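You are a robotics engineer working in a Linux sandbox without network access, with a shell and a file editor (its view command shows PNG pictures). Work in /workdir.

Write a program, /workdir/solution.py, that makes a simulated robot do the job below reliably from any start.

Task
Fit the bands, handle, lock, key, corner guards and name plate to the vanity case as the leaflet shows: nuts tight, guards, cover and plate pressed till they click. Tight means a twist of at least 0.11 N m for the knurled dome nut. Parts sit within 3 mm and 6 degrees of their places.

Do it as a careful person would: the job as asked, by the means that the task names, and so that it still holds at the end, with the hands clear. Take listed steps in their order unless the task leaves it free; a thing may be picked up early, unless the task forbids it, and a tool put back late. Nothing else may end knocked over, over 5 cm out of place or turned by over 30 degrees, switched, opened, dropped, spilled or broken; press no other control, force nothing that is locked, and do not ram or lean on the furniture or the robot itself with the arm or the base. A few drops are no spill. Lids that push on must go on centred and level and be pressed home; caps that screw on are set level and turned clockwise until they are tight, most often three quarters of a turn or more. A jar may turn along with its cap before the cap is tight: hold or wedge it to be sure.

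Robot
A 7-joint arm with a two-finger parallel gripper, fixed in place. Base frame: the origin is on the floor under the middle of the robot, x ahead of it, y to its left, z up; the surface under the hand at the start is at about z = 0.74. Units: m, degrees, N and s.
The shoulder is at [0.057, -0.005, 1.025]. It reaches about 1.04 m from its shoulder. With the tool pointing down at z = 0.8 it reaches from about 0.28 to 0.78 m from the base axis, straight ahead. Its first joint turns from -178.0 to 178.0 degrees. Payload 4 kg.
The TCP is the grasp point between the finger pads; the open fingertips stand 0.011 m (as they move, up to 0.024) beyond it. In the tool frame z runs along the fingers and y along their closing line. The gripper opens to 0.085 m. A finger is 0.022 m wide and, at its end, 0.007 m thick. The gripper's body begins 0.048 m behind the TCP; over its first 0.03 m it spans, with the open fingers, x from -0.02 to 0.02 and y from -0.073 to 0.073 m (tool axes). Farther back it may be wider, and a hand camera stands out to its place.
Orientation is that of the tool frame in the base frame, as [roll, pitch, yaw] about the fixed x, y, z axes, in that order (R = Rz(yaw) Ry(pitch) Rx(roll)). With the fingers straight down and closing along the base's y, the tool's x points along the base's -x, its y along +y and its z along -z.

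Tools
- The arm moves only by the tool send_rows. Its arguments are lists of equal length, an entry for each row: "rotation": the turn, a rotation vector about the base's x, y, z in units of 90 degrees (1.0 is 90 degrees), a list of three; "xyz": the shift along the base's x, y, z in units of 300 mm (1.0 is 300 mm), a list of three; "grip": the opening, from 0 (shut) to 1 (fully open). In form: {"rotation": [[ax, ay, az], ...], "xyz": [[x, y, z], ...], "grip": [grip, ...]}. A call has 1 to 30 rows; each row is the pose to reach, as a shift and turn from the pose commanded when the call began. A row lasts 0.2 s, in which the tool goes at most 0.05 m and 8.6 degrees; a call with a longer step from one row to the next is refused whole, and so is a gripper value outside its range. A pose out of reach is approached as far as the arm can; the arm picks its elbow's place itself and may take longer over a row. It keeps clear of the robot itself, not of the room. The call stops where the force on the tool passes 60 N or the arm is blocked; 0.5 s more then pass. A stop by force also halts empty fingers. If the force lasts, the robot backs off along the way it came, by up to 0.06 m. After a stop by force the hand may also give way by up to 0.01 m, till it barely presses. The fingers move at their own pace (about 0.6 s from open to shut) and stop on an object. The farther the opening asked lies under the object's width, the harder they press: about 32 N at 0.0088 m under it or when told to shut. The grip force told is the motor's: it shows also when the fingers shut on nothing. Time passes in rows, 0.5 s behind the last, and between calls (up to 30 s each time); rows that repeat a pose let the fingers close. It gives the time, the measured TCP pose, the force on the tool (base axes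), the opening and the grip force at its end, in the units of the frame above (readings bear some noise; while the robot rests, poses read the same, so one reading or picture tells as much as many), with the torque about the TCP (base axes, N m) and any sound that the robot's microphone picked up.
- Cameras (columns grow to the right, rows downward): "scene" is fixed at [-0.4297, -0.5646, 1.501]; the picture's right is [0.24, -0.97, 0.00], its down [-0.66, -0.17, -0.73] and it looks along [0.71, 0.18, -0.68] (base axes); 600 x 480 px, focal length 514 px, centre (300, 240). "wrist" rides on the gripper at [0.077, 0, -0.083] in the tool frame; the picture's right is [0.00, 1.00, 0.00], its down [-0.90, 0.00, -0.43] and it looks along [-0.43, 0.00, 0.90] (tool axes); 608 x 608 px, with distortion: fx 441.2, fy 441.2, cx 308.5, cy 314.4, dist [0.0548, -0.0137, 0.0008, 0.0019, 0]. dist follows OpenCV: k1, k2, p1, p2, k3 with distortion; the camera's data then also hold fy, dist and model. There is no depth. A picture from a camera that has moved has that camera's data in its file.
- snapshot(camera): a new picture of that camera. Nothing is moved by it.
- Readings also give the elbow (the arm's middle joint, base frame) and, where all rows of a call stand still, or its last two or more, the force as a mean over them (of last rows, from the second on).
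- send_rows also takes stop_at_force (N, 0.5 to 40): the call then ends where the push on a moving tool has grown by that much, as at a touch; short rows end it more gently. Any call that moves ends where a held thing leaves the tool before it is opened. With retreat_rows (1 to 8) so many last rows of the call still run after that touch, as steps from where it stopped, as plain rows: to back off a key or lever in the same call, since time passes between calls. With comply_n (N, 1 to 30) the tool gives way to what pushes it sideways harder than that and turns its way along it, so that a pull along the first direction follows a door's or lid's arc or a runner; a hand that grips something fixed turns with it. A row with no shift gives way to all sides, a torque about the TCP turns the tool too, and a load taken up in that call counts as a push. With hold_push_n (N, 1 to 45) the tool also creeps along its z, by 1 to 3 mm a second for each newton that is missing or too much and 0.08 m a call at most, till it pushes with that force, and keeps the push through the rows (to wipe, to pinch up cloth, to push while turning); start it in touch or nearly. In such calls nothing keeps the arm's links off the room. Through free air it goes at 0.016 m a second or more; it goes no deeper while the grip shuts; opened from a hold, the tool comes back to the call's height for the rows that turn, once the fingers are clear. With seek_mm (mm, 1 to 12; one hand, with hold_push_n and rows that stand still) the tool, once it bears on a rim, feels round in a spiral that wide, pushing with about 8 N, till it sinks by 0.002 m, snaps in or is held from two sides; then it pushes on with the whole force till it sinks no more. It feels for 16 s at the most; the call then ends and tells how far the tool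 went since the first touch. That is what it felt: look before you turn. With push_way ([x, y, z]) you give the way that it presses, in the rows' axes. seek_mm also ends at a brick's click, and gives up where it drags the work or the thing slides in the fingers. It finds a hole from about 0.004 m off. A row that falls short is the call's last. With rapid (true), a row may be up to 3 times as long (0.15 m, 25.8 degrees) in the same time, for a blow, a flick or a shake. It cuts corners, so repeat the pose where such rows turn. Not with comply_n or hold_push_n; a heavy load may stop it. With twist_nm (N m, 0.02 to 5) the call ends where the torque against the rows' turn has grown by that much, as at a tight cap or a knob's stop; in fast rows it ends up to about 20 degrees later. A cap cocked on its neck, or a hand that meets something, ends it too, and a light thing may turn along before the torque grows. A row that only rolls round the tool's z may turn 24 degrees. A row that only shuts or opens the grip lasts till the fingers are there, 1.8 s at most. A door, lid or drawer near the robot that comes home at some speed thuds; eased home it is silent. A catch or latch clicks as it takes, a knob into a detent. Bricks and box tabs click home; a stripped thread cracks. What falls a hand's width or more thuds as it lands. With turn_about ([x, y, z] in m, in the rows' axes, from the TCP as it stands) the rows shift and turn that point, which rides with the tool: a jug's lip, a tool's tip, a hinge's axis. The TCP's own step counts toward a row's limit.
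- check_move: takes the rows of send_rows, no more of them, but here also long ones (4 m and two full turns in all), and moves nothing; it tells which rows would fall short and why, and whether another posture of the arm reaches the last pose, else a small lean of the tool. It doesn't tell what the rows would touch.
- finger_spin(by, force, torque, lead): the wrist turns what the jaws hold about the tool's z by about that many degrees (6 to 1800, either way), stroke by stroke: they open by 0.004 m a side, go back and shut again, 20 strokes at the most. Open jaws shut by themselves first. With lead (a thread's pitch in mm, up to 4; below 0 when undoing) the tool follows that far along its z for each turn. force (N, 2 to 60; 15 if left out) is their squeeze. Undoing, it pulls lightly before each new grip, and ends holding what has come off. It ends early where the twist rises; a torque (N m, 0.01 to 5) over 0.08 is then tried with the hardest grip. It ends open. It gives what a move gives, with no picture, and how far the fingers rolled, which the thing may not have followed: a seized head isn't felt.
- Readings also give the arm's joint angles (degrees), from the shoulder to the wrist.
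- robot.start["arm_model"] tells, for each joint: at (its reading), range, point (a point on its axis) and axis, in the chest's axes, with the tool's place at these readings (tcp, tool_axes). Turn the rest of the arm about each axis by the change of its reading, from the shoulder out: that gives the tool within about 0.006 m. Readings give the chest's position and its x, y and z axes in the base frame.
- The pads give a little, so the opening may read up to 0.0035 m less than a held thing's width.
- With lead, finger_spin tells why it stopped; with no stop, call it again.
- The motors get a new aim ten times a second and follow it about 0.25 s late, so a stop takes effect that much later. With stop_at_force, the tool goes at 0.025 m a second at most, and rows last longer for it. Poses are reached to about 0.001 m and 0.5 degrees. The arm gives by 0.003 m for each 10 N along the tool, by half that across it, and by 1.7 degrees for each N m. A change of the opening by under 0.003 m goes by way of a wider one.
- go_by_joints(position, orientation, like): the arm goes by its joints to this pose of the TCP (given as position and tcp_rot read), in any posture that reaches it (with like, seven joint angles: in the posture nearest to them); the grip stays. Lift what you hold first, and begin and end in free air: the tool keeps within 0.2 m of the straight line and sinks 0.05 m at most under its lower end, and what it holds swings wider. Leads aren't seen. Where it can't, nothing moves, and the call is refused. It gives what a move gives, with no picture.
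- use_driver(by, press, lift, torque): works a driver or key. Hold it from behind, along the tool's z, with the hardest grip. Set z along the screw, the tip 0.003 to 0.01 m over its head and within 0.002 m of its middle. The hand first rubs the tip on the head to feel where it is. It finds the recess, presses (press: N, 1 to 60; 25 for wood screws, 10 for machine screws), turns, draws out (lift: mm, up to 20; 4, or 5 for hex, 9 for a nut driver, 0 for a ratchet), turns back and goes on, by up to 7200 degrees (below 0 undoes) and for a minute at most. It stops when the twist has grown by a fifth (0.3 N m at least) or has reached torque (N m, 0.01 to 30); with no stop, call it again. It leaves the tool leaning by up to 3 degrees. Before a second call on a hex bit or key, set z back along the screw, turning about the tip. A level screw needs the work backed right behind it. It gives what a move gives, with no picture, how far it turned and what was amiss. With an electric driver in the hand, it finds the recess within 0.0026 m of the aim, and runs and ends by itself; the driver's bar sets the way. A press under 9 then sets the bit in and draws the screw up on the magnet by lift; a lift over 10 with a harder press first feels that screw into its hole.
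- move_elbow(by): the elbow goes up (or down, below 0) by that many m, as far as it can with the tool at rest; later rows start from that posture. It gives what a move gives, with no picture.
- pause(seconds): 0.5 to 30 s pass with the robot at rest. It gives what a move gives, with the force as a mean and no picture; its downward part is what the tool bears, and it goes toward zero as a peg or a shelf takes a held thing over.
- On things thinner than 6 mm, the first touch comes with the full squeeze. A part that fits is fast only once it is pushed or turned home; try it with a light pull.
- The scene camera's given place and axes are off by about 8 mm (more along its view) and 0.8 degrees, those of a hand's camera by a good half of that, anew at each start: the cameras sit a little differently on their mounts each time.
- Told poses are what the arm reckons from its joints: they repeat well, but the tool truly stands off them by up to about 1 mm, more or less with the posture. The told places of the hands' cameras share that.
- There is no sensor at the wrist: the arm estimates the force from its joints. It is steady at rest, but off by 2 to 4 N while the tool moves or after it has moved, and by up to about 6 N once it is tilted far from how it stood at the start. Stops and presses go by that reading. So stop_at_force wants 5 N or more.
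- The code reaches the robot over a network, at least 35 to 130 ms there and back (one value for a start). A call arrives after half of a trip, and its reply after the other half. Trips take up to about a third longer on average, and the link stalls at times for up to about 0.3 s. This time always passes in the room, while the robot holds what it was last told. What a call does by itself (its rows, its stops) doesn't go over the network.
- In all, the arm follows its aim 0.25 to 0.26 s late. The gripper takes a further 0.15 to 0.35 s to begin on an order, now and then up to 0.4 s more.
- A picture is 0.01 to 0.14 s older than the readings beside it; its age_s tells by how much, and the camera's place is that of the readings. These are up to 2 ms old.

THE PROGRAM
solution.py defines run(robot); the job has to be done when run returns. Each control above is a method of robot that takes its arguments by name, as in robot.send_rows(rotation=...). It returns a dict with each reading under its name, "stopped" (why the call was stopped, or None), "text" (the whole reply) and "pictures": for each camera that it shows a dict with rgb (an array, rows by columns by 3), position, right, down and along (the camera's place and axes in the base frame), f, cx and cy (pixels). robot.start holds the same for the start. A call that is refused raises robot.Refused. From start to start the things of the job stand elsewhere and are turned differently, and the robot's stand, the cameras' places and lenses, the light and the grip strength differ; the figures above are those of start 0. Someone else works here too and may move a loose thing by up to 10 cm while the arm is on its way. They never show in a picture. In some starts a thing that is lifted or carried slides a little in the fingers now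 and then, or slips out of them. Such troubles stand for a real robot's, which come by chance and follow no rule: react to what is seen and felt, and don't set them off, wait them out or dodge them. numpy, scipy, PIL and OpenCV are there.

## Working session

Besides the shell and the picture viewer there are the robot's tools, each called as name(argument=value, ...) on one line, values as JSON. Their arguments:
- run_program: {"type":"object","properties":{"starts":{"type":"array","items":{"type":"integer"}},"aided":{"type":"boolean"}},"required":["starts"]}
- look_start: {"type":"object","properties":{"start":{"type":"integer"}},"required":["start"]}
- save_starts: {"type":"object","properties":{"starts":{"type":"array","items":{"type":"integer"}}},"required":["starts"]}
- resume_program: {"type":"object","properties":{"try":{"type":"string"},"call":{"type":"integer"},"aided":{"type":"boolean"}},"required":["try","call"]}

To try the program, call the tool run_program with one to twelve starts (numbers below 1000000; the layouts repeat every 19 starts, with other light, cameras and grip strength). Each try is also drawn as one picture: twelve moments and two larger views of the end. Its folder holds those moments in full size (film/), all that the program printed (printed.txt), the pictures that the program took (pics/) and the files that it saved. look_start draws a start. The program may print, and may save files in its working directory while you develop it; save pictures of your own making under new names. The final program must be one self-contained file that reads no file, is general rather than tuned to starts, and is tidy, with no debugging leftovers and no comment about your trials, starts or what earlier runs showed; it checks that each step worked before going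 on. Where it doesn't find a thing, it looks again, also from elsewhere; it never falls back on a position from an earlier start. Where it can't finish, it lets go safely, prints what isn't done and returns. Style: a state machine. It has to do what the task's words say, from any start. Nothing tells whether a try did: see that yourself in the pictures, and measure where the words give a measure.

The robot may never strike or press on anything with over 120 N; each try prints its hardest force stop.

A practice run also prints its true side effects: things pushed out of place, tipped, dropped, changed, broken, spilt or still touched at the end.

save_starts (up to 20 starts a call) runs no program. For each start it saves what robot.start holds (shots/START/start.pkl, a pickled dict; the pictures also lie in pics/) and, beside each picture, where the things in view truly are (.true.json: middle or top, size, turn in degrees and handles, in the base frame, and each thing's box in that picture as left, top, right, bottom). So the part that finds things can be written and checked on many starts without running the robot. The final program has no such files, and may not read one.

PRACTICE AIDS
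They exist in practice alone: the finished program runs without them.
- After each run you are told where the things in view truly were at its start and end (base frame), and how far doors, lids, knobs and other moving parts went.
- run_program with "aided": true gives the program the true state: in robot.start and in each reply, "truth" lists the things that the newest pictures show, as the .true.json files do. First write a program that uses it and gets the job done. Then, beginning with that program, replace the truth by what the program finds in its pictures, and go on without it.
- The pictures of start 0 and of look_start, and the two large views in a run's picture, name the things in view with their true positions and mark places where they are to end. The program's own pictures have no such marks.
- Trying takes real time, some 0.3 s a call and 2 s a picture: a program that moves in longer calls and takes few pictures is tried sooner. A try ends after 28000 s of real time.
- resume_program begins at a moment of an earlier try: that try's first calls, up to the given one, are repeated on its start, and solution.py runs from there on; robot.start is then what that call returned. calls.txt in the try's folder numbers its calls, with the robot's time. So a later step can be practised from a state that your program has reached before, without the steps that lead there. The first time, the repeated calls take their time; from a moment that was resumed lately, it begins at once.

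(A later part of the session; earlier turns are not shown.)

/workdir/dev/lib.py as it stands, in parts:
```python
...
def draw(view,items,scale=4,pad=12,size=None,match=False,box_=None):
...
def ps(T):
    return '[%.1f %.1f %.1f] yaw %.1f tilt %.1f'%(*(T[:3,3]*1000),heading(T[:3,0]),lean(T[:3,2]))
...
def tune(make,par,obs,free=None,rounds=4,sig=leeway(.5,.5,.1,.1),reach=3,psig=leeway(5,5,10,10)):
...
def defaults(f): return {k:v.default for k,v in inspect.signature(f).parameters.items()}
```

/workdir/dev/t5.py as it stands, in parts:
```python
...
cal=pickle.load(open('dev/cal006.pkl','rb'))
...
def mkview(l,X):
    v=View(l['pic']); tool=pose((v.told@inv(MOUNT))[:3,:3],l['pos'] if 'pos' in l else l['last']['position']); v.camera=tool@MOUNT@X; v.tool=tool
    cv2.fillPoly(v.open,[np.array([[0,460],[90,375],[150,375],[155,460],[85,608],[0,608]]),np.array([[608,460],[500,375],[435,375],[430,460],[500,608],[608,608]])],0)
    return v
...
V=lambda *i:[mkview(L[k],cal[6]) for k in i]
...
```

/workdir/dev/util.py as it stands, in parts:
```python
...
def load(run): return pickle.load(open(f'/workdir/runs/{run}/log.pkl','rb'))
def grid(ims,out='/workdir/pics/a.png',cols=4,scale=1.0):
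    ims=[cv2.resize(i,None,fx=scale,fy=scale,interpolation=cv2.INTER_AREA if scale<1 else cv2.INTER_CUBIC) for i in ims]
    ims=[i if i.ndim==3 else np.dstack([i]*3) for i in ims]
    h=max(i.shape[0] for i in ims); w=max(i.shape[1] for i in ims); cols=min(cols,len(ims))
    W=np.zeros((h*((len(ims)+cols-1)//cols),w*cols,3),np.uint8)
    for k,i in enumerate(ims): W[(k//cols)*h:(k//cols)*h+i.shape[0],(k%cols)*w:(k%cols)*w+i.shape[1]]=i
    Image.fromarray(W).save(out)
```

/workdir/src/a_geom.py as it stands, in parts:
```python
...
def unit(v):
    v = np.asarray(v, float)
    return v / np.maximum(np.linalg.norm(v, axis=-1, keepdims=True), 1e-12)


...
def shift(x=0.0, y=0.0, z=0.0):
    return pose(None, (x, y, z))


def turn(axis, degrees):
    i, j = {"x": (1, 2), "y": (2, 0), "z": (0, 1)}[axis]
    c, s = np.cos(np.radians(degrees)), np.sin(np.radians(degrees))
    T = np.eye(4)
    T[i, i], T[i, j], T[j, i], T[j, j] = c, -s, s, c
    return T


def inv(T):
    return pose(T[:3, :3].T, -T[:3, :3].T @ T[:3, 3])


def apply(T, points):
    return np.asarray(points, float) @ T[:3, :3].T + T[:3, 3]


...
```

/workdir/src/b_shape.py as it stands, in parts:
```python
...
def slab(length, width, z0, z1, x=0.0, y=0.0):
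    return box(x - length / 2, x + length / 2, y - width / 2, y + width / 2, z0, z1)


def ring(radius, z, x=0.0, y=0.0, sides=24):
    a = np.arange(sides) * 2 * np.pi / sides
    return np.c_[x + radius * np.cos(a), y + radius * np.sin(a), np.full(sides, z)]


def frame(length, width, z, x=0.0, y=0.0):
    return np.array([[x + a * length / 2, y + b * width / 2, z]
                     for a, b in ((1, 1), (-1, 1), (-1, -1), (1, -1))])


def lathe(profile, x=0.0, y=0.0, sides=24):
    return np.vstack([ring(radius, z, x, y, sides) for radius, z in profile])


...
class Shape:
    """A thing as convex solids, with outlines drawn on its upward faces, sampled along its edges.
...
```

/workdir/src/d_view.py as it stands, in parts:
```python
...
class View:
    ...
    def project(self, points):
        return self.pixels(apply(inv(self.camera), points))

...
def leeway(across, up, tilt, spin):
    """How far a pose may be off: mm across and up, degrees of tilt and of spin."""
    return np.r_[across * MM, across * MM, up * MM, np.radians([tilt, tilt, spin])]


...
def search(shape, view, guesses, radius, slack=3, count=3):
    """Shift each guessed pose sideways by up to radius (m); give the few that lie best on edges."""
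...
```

View /workdir/pics/a.png

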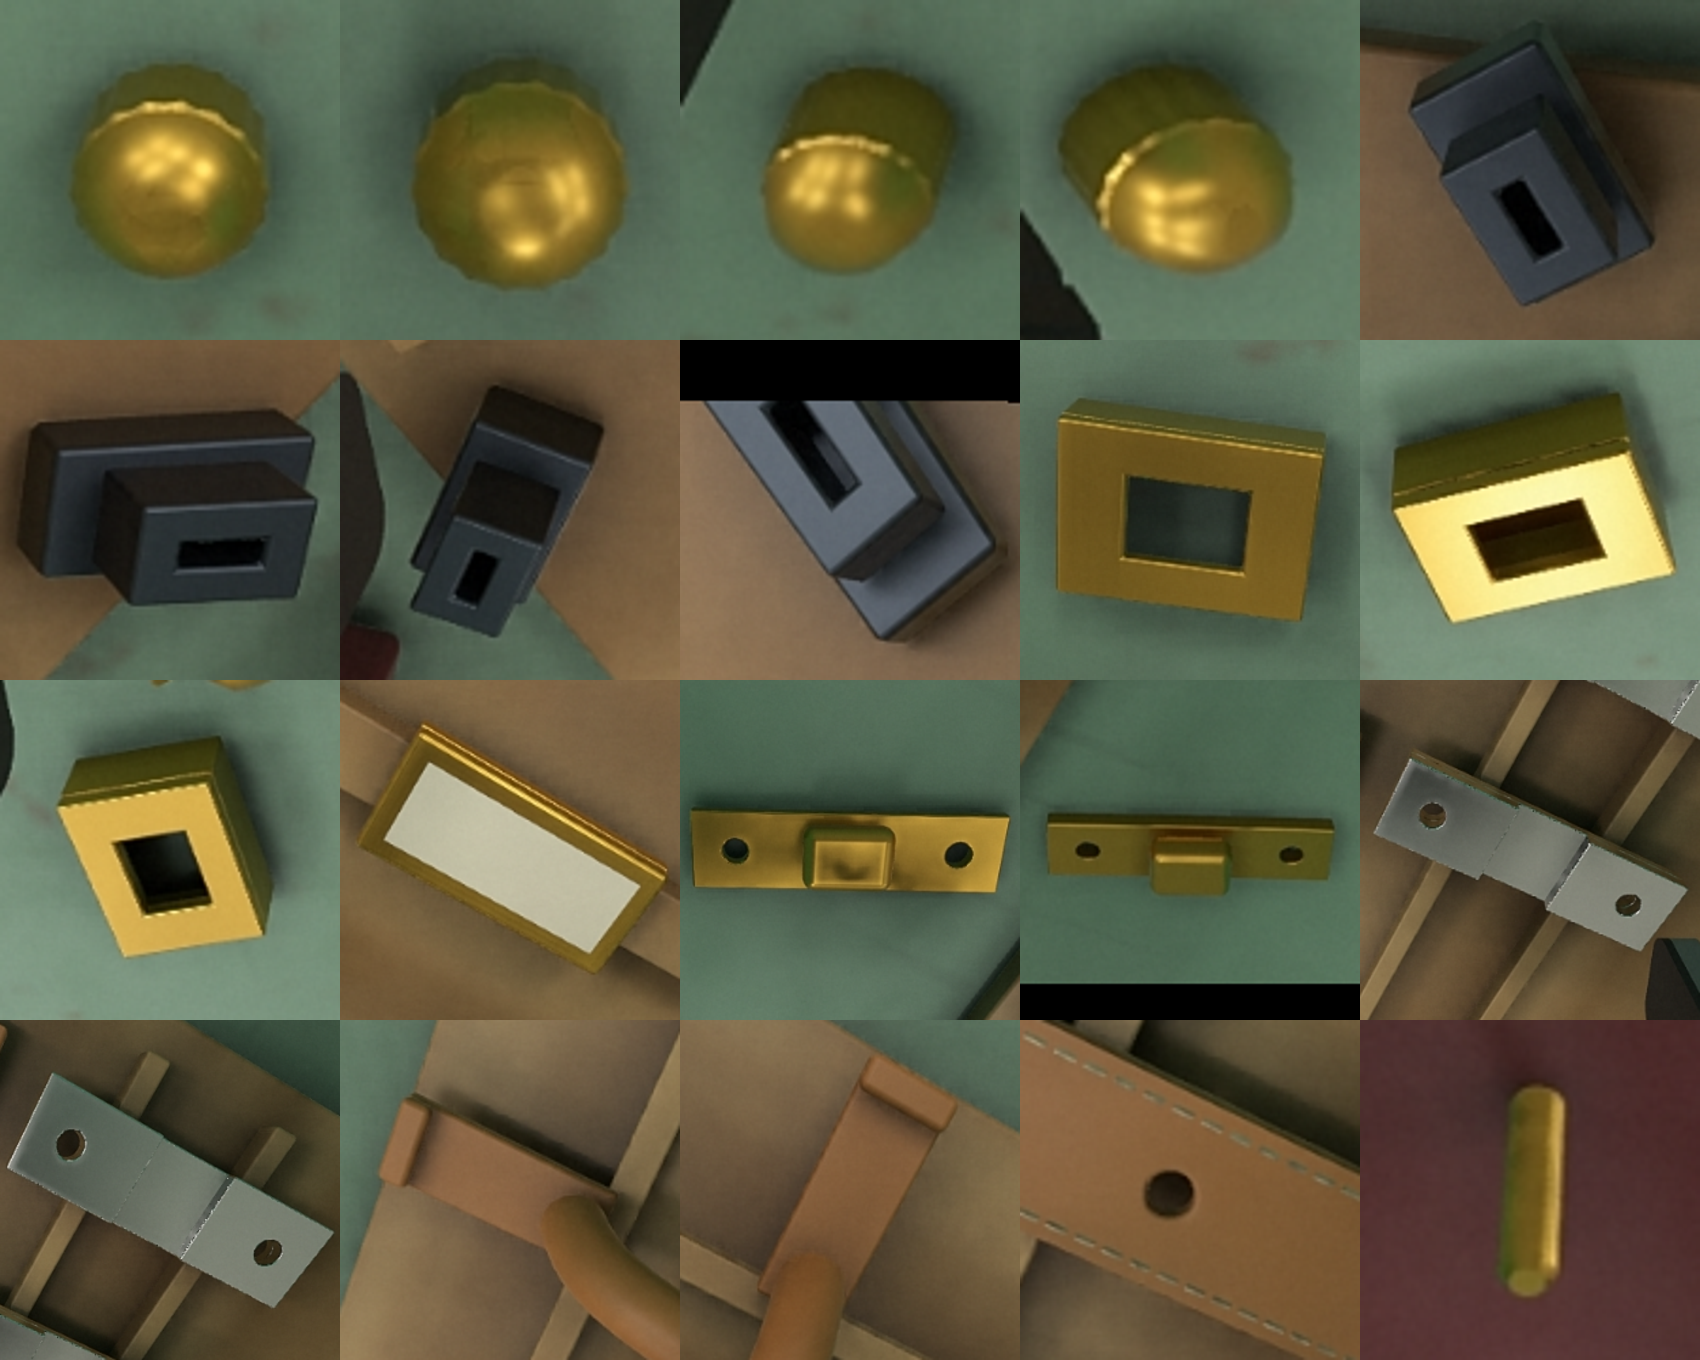

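```bash
cd /workdir; cat > dev/t6.py <<'EOF'
from t5 import *
import sys
def mkg(a=27.6,t=3,tz=3,h=18,h2=10,b=17.8,k=14.5,r=9.3,z1=10.5,r1=7.8,r2=6.5,z2=13.8,r3=3.9,z3=15.3,z4=16,c=19):
    wall=np.array([[x,y,z] for x in(0,t) for y,z in((t,0),(-a,0),(-a,-h2),(-b,-h),(t,-h))])
    top=np.array([[x,y,z] for z in (0,tz) for x,y in((t,t),(-a,t),(-a,-c),(-c,-a),(t,-a))])
    return Shape([top,wall,wall[:,[1,0,2]],lathe([(r,tz),(r,z1),(r2,z2),(r3,z3),(.5,z4)],-k,-k)],spacing=1)
def mknut(r=8.8,h=10,r2=6.6,z2=13.2,r3=3.8,z3=15,z4=15.6): return Shape([lathe([(r,0),(r,h),(r2,z2),(r3,z3),(.5,z4)])],spacing=1)
def mkbar(L=30,W=18,h=10,l=20,w=12,H=21,sl=9.5,sw=3.6): return Shape([slab(L,W,0,h),slab(l,w,h,H)],marks=[frame(sl,sw,H)],spacing=1,creases=1)
def mkcov(L=43,W=31,H=13,l=21,w=13): return Shape([slab(L,W,0,H)],marks=[frame(l,w,H)],spacing=1)
def mkpl(L=50,W=24,H=6.5,l=42,w=16): return Shape([slab(L,W,0,H)],marks=[frame(l,w,H)],spacing=1)
def mkbr(L=78,W=20,h=4,l=20,w=14,H=12,r=3.2,p=28,e=1.5): return Shape([slab(W,L,0,h),np.vstack([slab(w,l,h,H-e),slab(w-2*e,l-2*e,h,H)])],marks=[ring(r,h,0,s*p) for s in(1,-1)],spacing=1)
def mksad(L=78,W=22,h=4,n=20,H=8,r=3.2,p=28): return Shape([box(-W/2,W/2,s*n/2,s*L/2,0,H) for s in(1,-1)]+[slab(W,n,0,h)],marks=[ring(r,H,0,s*p) for s in(1,-1)],spacing=1)
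def mkband(L=170,W=28,H=4,r=3.2,p=28,sw=23): return Shape([slab(W,L,0,H)],marks=[ring(r,H,0,s*p) for s in(1,-1)],seams=[np.array([[s*sw/2,-80,H],[s*sw/2,80,H]]) for s in(1,-1)],spacing=1)
def mkhan(L=90,W=18,h=4,l0=45,lip=84,H=9,R=7,x0=50,z0=4,x1=40,z1=22,x2=27,z2=34,x3=14,z3=40,z4=42):
    path=np.array([(x0,z0),(x1,z1),(x2,z2),(x3,z3),(0,z4),(-x3,z3),(-x2,z2),(-x1,z1),(-x0,z0)]); tg=unit(np.gradient(path,axis=0)); c=ring(R,0,sides=16)
    hoops=[np.c_[p[0]+c[:,0]*t[1],c[:,1],p[1]-c[:,0]*t[0]] for p,t in zip(path,tg)]
    return Shape([box(s*l0,s*L,-W/2,W/2,0,h) for s in(1,-1)]+[box(s*lip,s*L,-W/2,W/2,h,H) for s in(1,-1)]+[np.vstack(p) for p in zip(hoops,hoops[1:])],spacing=1.5,creases=.3)
def mkkey(t=2.4,b=8,hb=18,W=22,z1=24,z2=32,H=36,w2=15):
    head=np.array([[s*x,y,z] for s in(1,-1) for y in(-t/2,t/2) for x,z in((b/2,hb),(W/2,z1),(W/2,z2),(w2/2,H))])
    return Shape([head,slab(b,t,0,hb)],spacing=1,creases=1)
def mkstand(L=26,w=6,g=3.4,h=14): return Shape([box(-L/2,L/2,s*g/2,s*(g/2+w),0,h) for s in(1,-1)],spacing=1,creases=1)
def P(x,y,z,a): return shift(x,y,z)@turn('z',a)
jobs=dict(
 guard=(mkg,[(V(9,10,11,6,17),P(.0517,-.5747,.7696,0)),(V(12,13,14),P(.0094,-.4573,.7652,0))],'a h h2 b k r z1 z2 z3 c'),
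 nut=(mknut,[(V(18,19,20,15,11,9),P(.046,-.719,.74,0))],'r h z2 z3'),
 barrel=(mkbar,[(V(0,1,2,3,4,5),P(.26,-.474,.749,-99))],None),
 cover=(mkcov,[(V(15,16,17,9,10,11,19,8),P(-.012,-.58,.74,0))],None),
 plate=(mkpl,[(V(3,4,5,1,2),P(.234,-.551,.758,-135))],None),
 bridge=(mkbr,[(V(43,44,45,39),P(.791,-.018,.74,161))],'L W h l w H r p'),
 saddle=(mksad,[(V(40,41,42,43,44,45),P(.689,-.123,.758,-135)),(V(40,41,42,43,44,45,39),P(.728,-.084,.758,-135))],None),
 band=(mkband,[(V(37,38,39,33),P(.631,.012,.758,-135)),(V(37,38,39,33,32,31,40),P(.589,-.03,.758,-135))],None),
 handle=(mkhan,[(V(31,32,33,34,35,36,29),P(.524,-.092,.758,-45))],'L W h l0 lip H R x0 z1 z2 z3 z4'),
 key=(mkkey,[(V(6,7,8,9,10,11),P(.105,-.586,.749,-135))],'t b hb W z1 z2 w2'),
 stand=(mkstand,[(V(6,7,8,9,10,11),P(.105,-.586,.749,-135))],None))
if __name__=='__main__':
  ims=[]
  for k in sys.argv[1:] or jobs:
    mk,ob,free=jobs[k]; sh=mk(); obs=[]; print(k,end=': ')
    for vs,T in ob:
        if k=='guard': G=[T@turn('z',a)@turn('y',-45)@turn('z',-45) for a in range(0,360,10)]
        elif k=='cover': G=[T@turn('z',a) for a in range(0,180,10)]
        else: G=None
        if G: f=max((fit(sh,vs,g.pose,leeway(5,5,15,15),(12,8,8,5,3,2)) for v in vs[:3] for g in search(sh,v,G,0.03,5)),key=lambda f:f.score)
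        else: f=fit(sh,vs,T,leeway(1,.5,1,1),(5,3,2))
        print('%.2f'%f.score,end=' '); obs.append([vs,f.pose])
    par,out=tune(mk,defaults(mk),obs,free and free.split(),rounds=8,reach=5,sig=leeway(.3,.3,.05,.05),psig=leeway(2,2,2,2))
    print('    ',ps(out[0][1]),ps(out[-1][1]))
    ims+=[draw(v,[(mk(**par),T)],size=380) for v,T in (out[1],out[3])]
  grid(ims,cols=5)
EOF
time ./py dev/t6.py
```

```text
guard: 0.67 0.77 a=27.52(0.07), h=17.80(0.06), h2=9.96(0.14), b=17.79(0.15), k=13.74(0.07), r=9.47(0.04), z1=11.25(0.11), z2=14.71(0.08), z3=15.40(0.18), c=18.52(0.17) | med res 0.22
     [51.7 -574.7 769.5] yaw 29.2 tilt 42.3 [9.3 -457.5 765.1] yaw 179.5 tilt 51.8
nut: 0.72 r=8.93(0.04), h=9.04(0.23), z2=12.65(0.15), z3=14.66(1.00) | med res 0.20
     [45.8 -717.5 739.6] yaw 0.3 tilt 0.3 [46.2 -717.7 739.7] yaw 0.3 tilt 0.3
barrel: 0.58 L=29.14(0.08), W=17.12(0.06), h=9.07(0.12), l=18.27(0.07), w=12.31(0.05), H=20.67(0.12), sl=9.47(0.13), sw=3.63(0.06) | med res 0.29
     [259.6 -472.7 748.8] yaw -99.5 tilt 0.1 [260.0 -473.1 748.2] yaw -99.5 tilt 0.2
cover: 0.57 L=42.24(0.07), W=30.37(0.05), H=13.38(0.07), l=20.69(0.06), w=14.85(0.05) | med res 0.20
     [-19.1 -611.5 739.6] yaw 45.2 tilt 0.2 [-19.1 -612.1 739.3] yaw 45.1 tilt 0.2
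plate: 0.65 L=48.87(0.12), W=22.91(0.06), H=7.56(0.12), l=42.11(0.10), w=16.12(0.04) | med res 0.37
     [233.6 -551.2 756.7] yaw -135.0 tilt 1.9 [233.6 -551.0 757.3] yaw -135.0 tilt 1.9
bridge: 0.62 L=77.56(0.17), W=19.74(0.06), h=0.24(0.08), l=19.34(0.16), w=13.97(0.15), H=8.47(0.16), r=3.27(0.03), p=27.94(0.07) | med res 0.18
     [789.8 -18.4 742.0] yaw 160.6 tilt 1.0 [790.0 -18.3 742.8] yaw 160.6 tilt 1.0
saddle: 0.68 0.72 L=77.44(0.09), W=21.67(0.03), h=3.28(0.05), n=19.69(0.06), H=7.74(0.04), r=3.23(0.02), p=27.87(0.04) | med res 0.20
     [688.0 -122.6 757.5] yaw -135.0 tilt 0.1 [727.2 -83.6 757.7] yaw -135.0 tilt 0.1
band: 0.65 0.58 L=168.90(0.17), W=27.50(0.03), H=4.35(0.05), r=3.30(0.02), p=27.90(0.04), sw=22.47(0.02) | med res 0.35
     [631.1 11.7 757.2] yaw -135.0 tilt 0.3 [588.0 -30.6 757.0] yaw -135.0 tilt 0.1
handle: 0.35 L=89.60(0.12), W=18.23(0.05), h=0.02(0.12), l0=44.12(0.09), lip=84.29(0.12), H=4.04(0.13), R=6.92(0.02), x0=50.17(0.09), z1=25.64(0.14), z2=34.60(0.13), z3=37.41(0.13), z4=37.68(0.15) | med res 0.42
     [523.4 -92.4 760.9] yaw -44.9 tilt 0.2 [522.7 -92.0 760.4] yaw -44.9 tilt 0.2
key: 0.60 t=2.20(0.03), b=8.17(0.18), hb=15.71(0.38), W=21.44(0.14), z1=23.25(0.31), z2=32.42(0.23), w2=14.19(0.39) | med res 0.40
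     [105.0 -584.5 747.8] yaw -135.3 tilt 2.4 [105.1 -584.8 747.8] yaw -135.2 tilt 2.4
stand: 0.40 L=25.87(0.11), w=6.15(0.03), g=3.41(0.04), h=11.98(0.19) | med res 0.43
     [103.6 -586.2 747.6] yaw -134.9 tilt 0.9 [103.2 -586.9 747.7] yaw -134.9 tilt 0.9
real	0m19.282s
user	0m24.931s
sys	0m0.672s
```

View /workdir/pics/a.png

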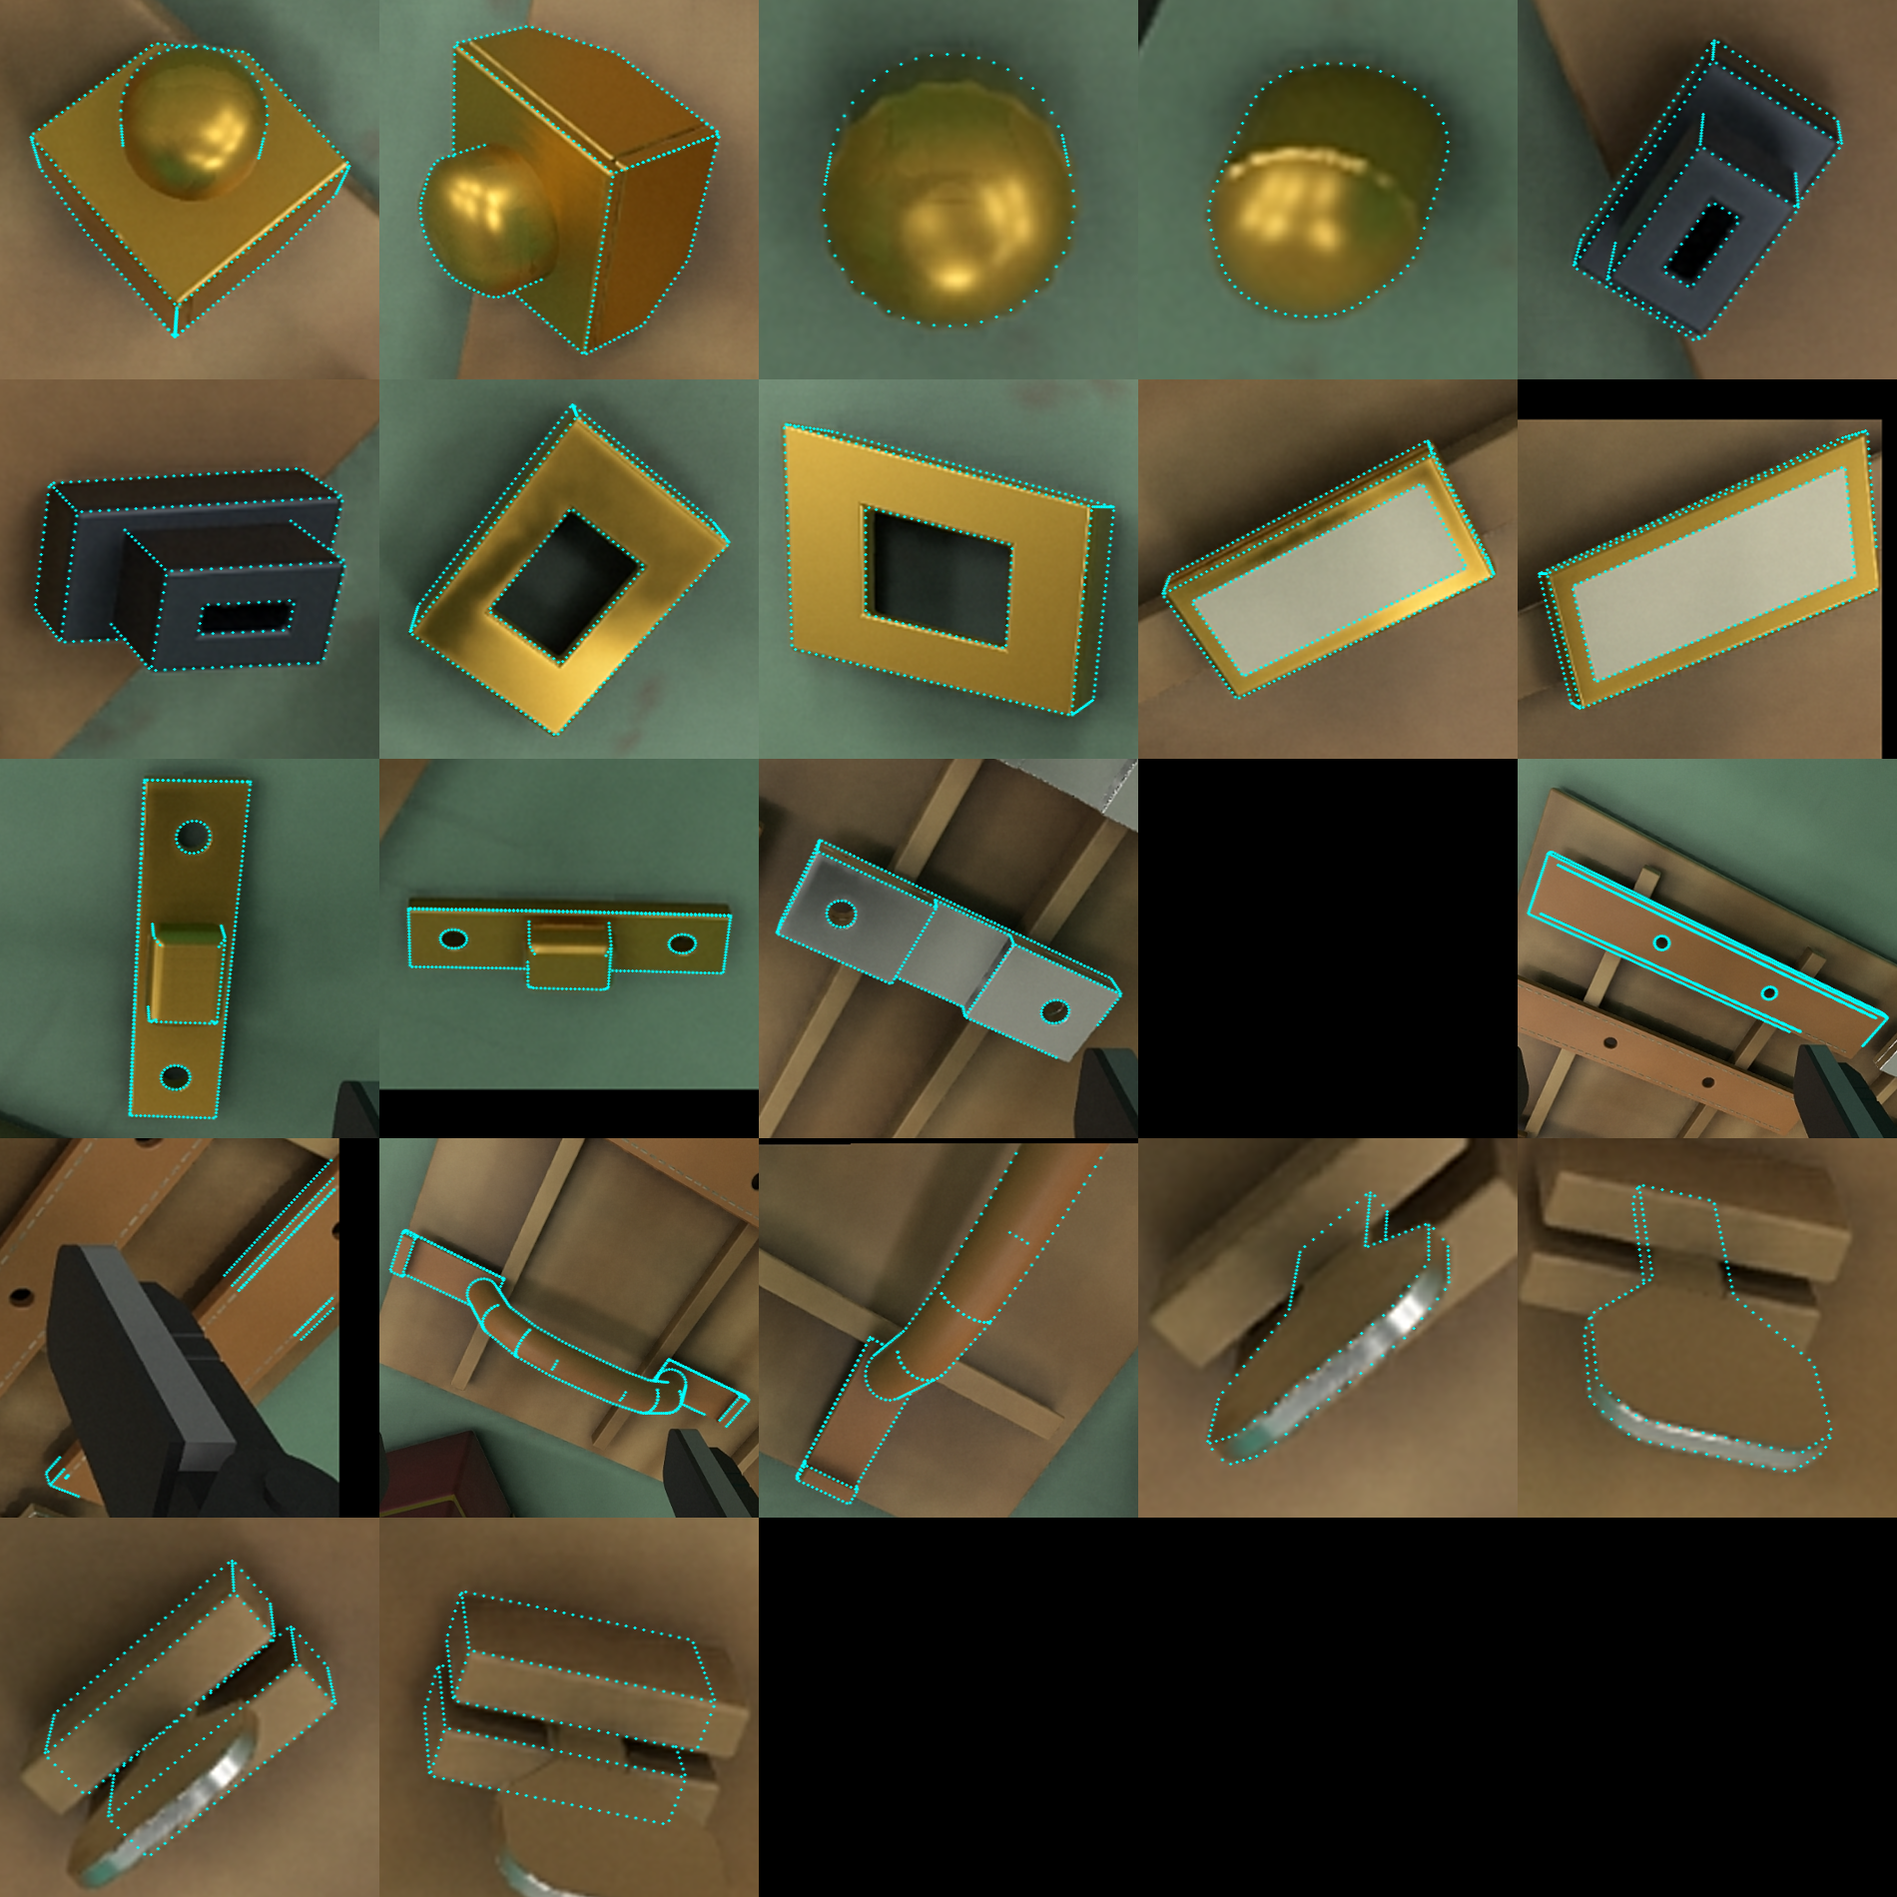

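```bash
cd /workdir; cat > dev/t7.py <<'EOF'
from t5 import *
def rect(v,T,xr,yr,res):
    xs=np.arange(xr[0],xr[1]+1e-9,res); ys=np.arange(yr[1],yr[0]-1e-9,-res); X,Y=np.meshgrid(xs,ys)
    uv=v.project(apply(T,np.stack([X,Y,0*X],-1))).astype(np.float32)
    im=cv2.remap(v.rgb,uv[...,0],uv[...,1],cv2.INTER_CUBIC)
    for x in np.arange(np.ceil(xr[0]*20)/20,xr[1],.05):
        for y in np.arange(np.ceil(yr[0]*20)/20,yr[1],.05):
            p=(int(round((x-xr[0])/res)),int(round((yr[1]-y)/res))); cv2.drawMarker(im,p,(0,0,255) if abs(x)+abs(y)>.01 else (255,0,0),cv2.MARKER_CROSS,7)
    return im
def best(views,p): return min(views,key=lambda v:np.linalg.norm(v.project(p)-(304,230)))
if __name__=='__main__':
    L=load('006_start1'); vs=[mkview(l,cal[1]) for l in L if l['tag']=='survey']
    T1=shift(.699,-.07,.758)@turn('z',-131); T2=shift(.07,-.621,.749)@turn('z',-135)
    grid([rect(best(vs,apply(T1,[.08,.05,0])),T1,(-.1,.3),(-.15,.25),.0005),rect(best(vs,apply(T2,[-.05,0,0])),T2,(-.25,.15),(-.2,.2),.0005)],cols=2)
    import json
    for st in range(19):
        t=json.load(open(f'shots/{st}/pics/000_scene.true.json'))['things']+json.load(open(f'shots/{st}/pics/000_wrist.true.json'))['things']
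        b=[o for o in t if 'band' in o['name']]; T=shift(*b[0]['centre'])@turn('z',b[0]['yaw'])
        k=[o for o in t if 'key' in o['name']]; p=[o for o in t if 'plate' in o['name']]
        if st<8: print(st,[(apply(inv(T),o['centre'])[:2]*1000).round() for o in t[:16] if 'band' in o['name'] or 'saddle' in o['name']], k and p and (apply(inv(shift(*k[0]['centre'])@turn('z',k[0]['yaw'])),p[0]['centre'])*1000).round())
        print('   ',st,sorted(set((o['name'].split()[-1],o['tilt']) for o in t if o['tilt'] not in(0,42) and 'key' not in o['name'])), 'far',sorted(set((o['name'].split()[-1],round(float(np.hypot(o['centre'][0]-.06,o['centre'][1])),2)) for o in t if not .27<np.hypot(o['centre'][0]-.06,o['centre'][1])<.72)))
EOF
./py dev/t7.py
```

```text
0 [array([0., 0.]), array([60., -0.]), array([ 55., 136.]), array([ -0., 136.])] []
    0 [('handle', 6)] far [('guard', 0.73), ('nut', 0.84)]
1 [array([0., 0.]), array([60., -1.]), array([ 56., 136.]), array([  0., 135.])] []
    1 [('bridge', 11)] far [('barrel', 0.74), ('bridge', 0.77), ('nut', 0.86), ('saddle', 0.73), ('saddle', 0.76)]
2 [array([ 0., -0.]), array([60.,  0.]), array([ 54., 136.]), array([ -1., 135.])] []
    2 [('handle', 4)] far []
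3 [array([-0.,  0.]), array([60.,  0.]), array([ 55., 136.]), array([ -0., 136.])] []
    3 [('bridge', 8), ('guard', 24)] far [('guard', 0.22)]
4 [array([0., 0.]), array([60.,  0.]), array([ 54., 137.]), array([ -1., 136.])] []
    4 [('handle', 7)] far [('barrel', 0.84), ('guard', 0.74), ('nut', 0.76)]
5 [array([0., 0.]), array([60., -1.]), array([ 57., 136.]), array([  1., 136.])] []
    5 [('bridge', 8), ('handle', 8)] far [('saddle', 0.75), ('saddle', 0.78)]
6 [array([0., 0.]), array([59., -0.]), array([ 54., 136.]), array([ -1., 136.])] []
    6 [] far [('bridge', 0.73), ('nut', 0.72), ('nut', 0.86)]
7 [array([0., 0.]), array([60.,  0.]), array([ 55., 136.]), array([  0., 136.])] []
    7 [('bridge', 9), ('bridge', 11), ('handle', 4)] far [('guard', 0.76)]
    8 [('bridge', 14)] far [('handle', 0.26)]
    9 [('guard', 45), ('guard', 146), ('nut', 90)] far [('handle', 0.77), ('saddle', 0.73), ('saddle', 0.77)]
    10 [('guard', 117), ('handle', 103)] far [('bridge', 0.27), ('guard', 0.21), ('nut', 0.74)]
    11 [('bridge', 17)] far [('barrel', 0.76)]
    12 [('handle', 7)] far []
    13 [('guard', 24), ('guard', 131)] far [('bridge', 0.74), ('nut', 0.82), ('nut', 0.84)]
    14 [('bridge', 7)] far [('bridge', 0.75), ('bridge', 0.8), ('saddle', 0.73)]
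    15 [('bridge', 10), ('handle', 3)] far []
    16 [('guard', 41), ('handle', 4)] far []
    17 [('handle', 4)] far [('guard', 0.76), ('nut', 0.76)]
    18 [('guard', 131), ('handle', 4)] far []
```

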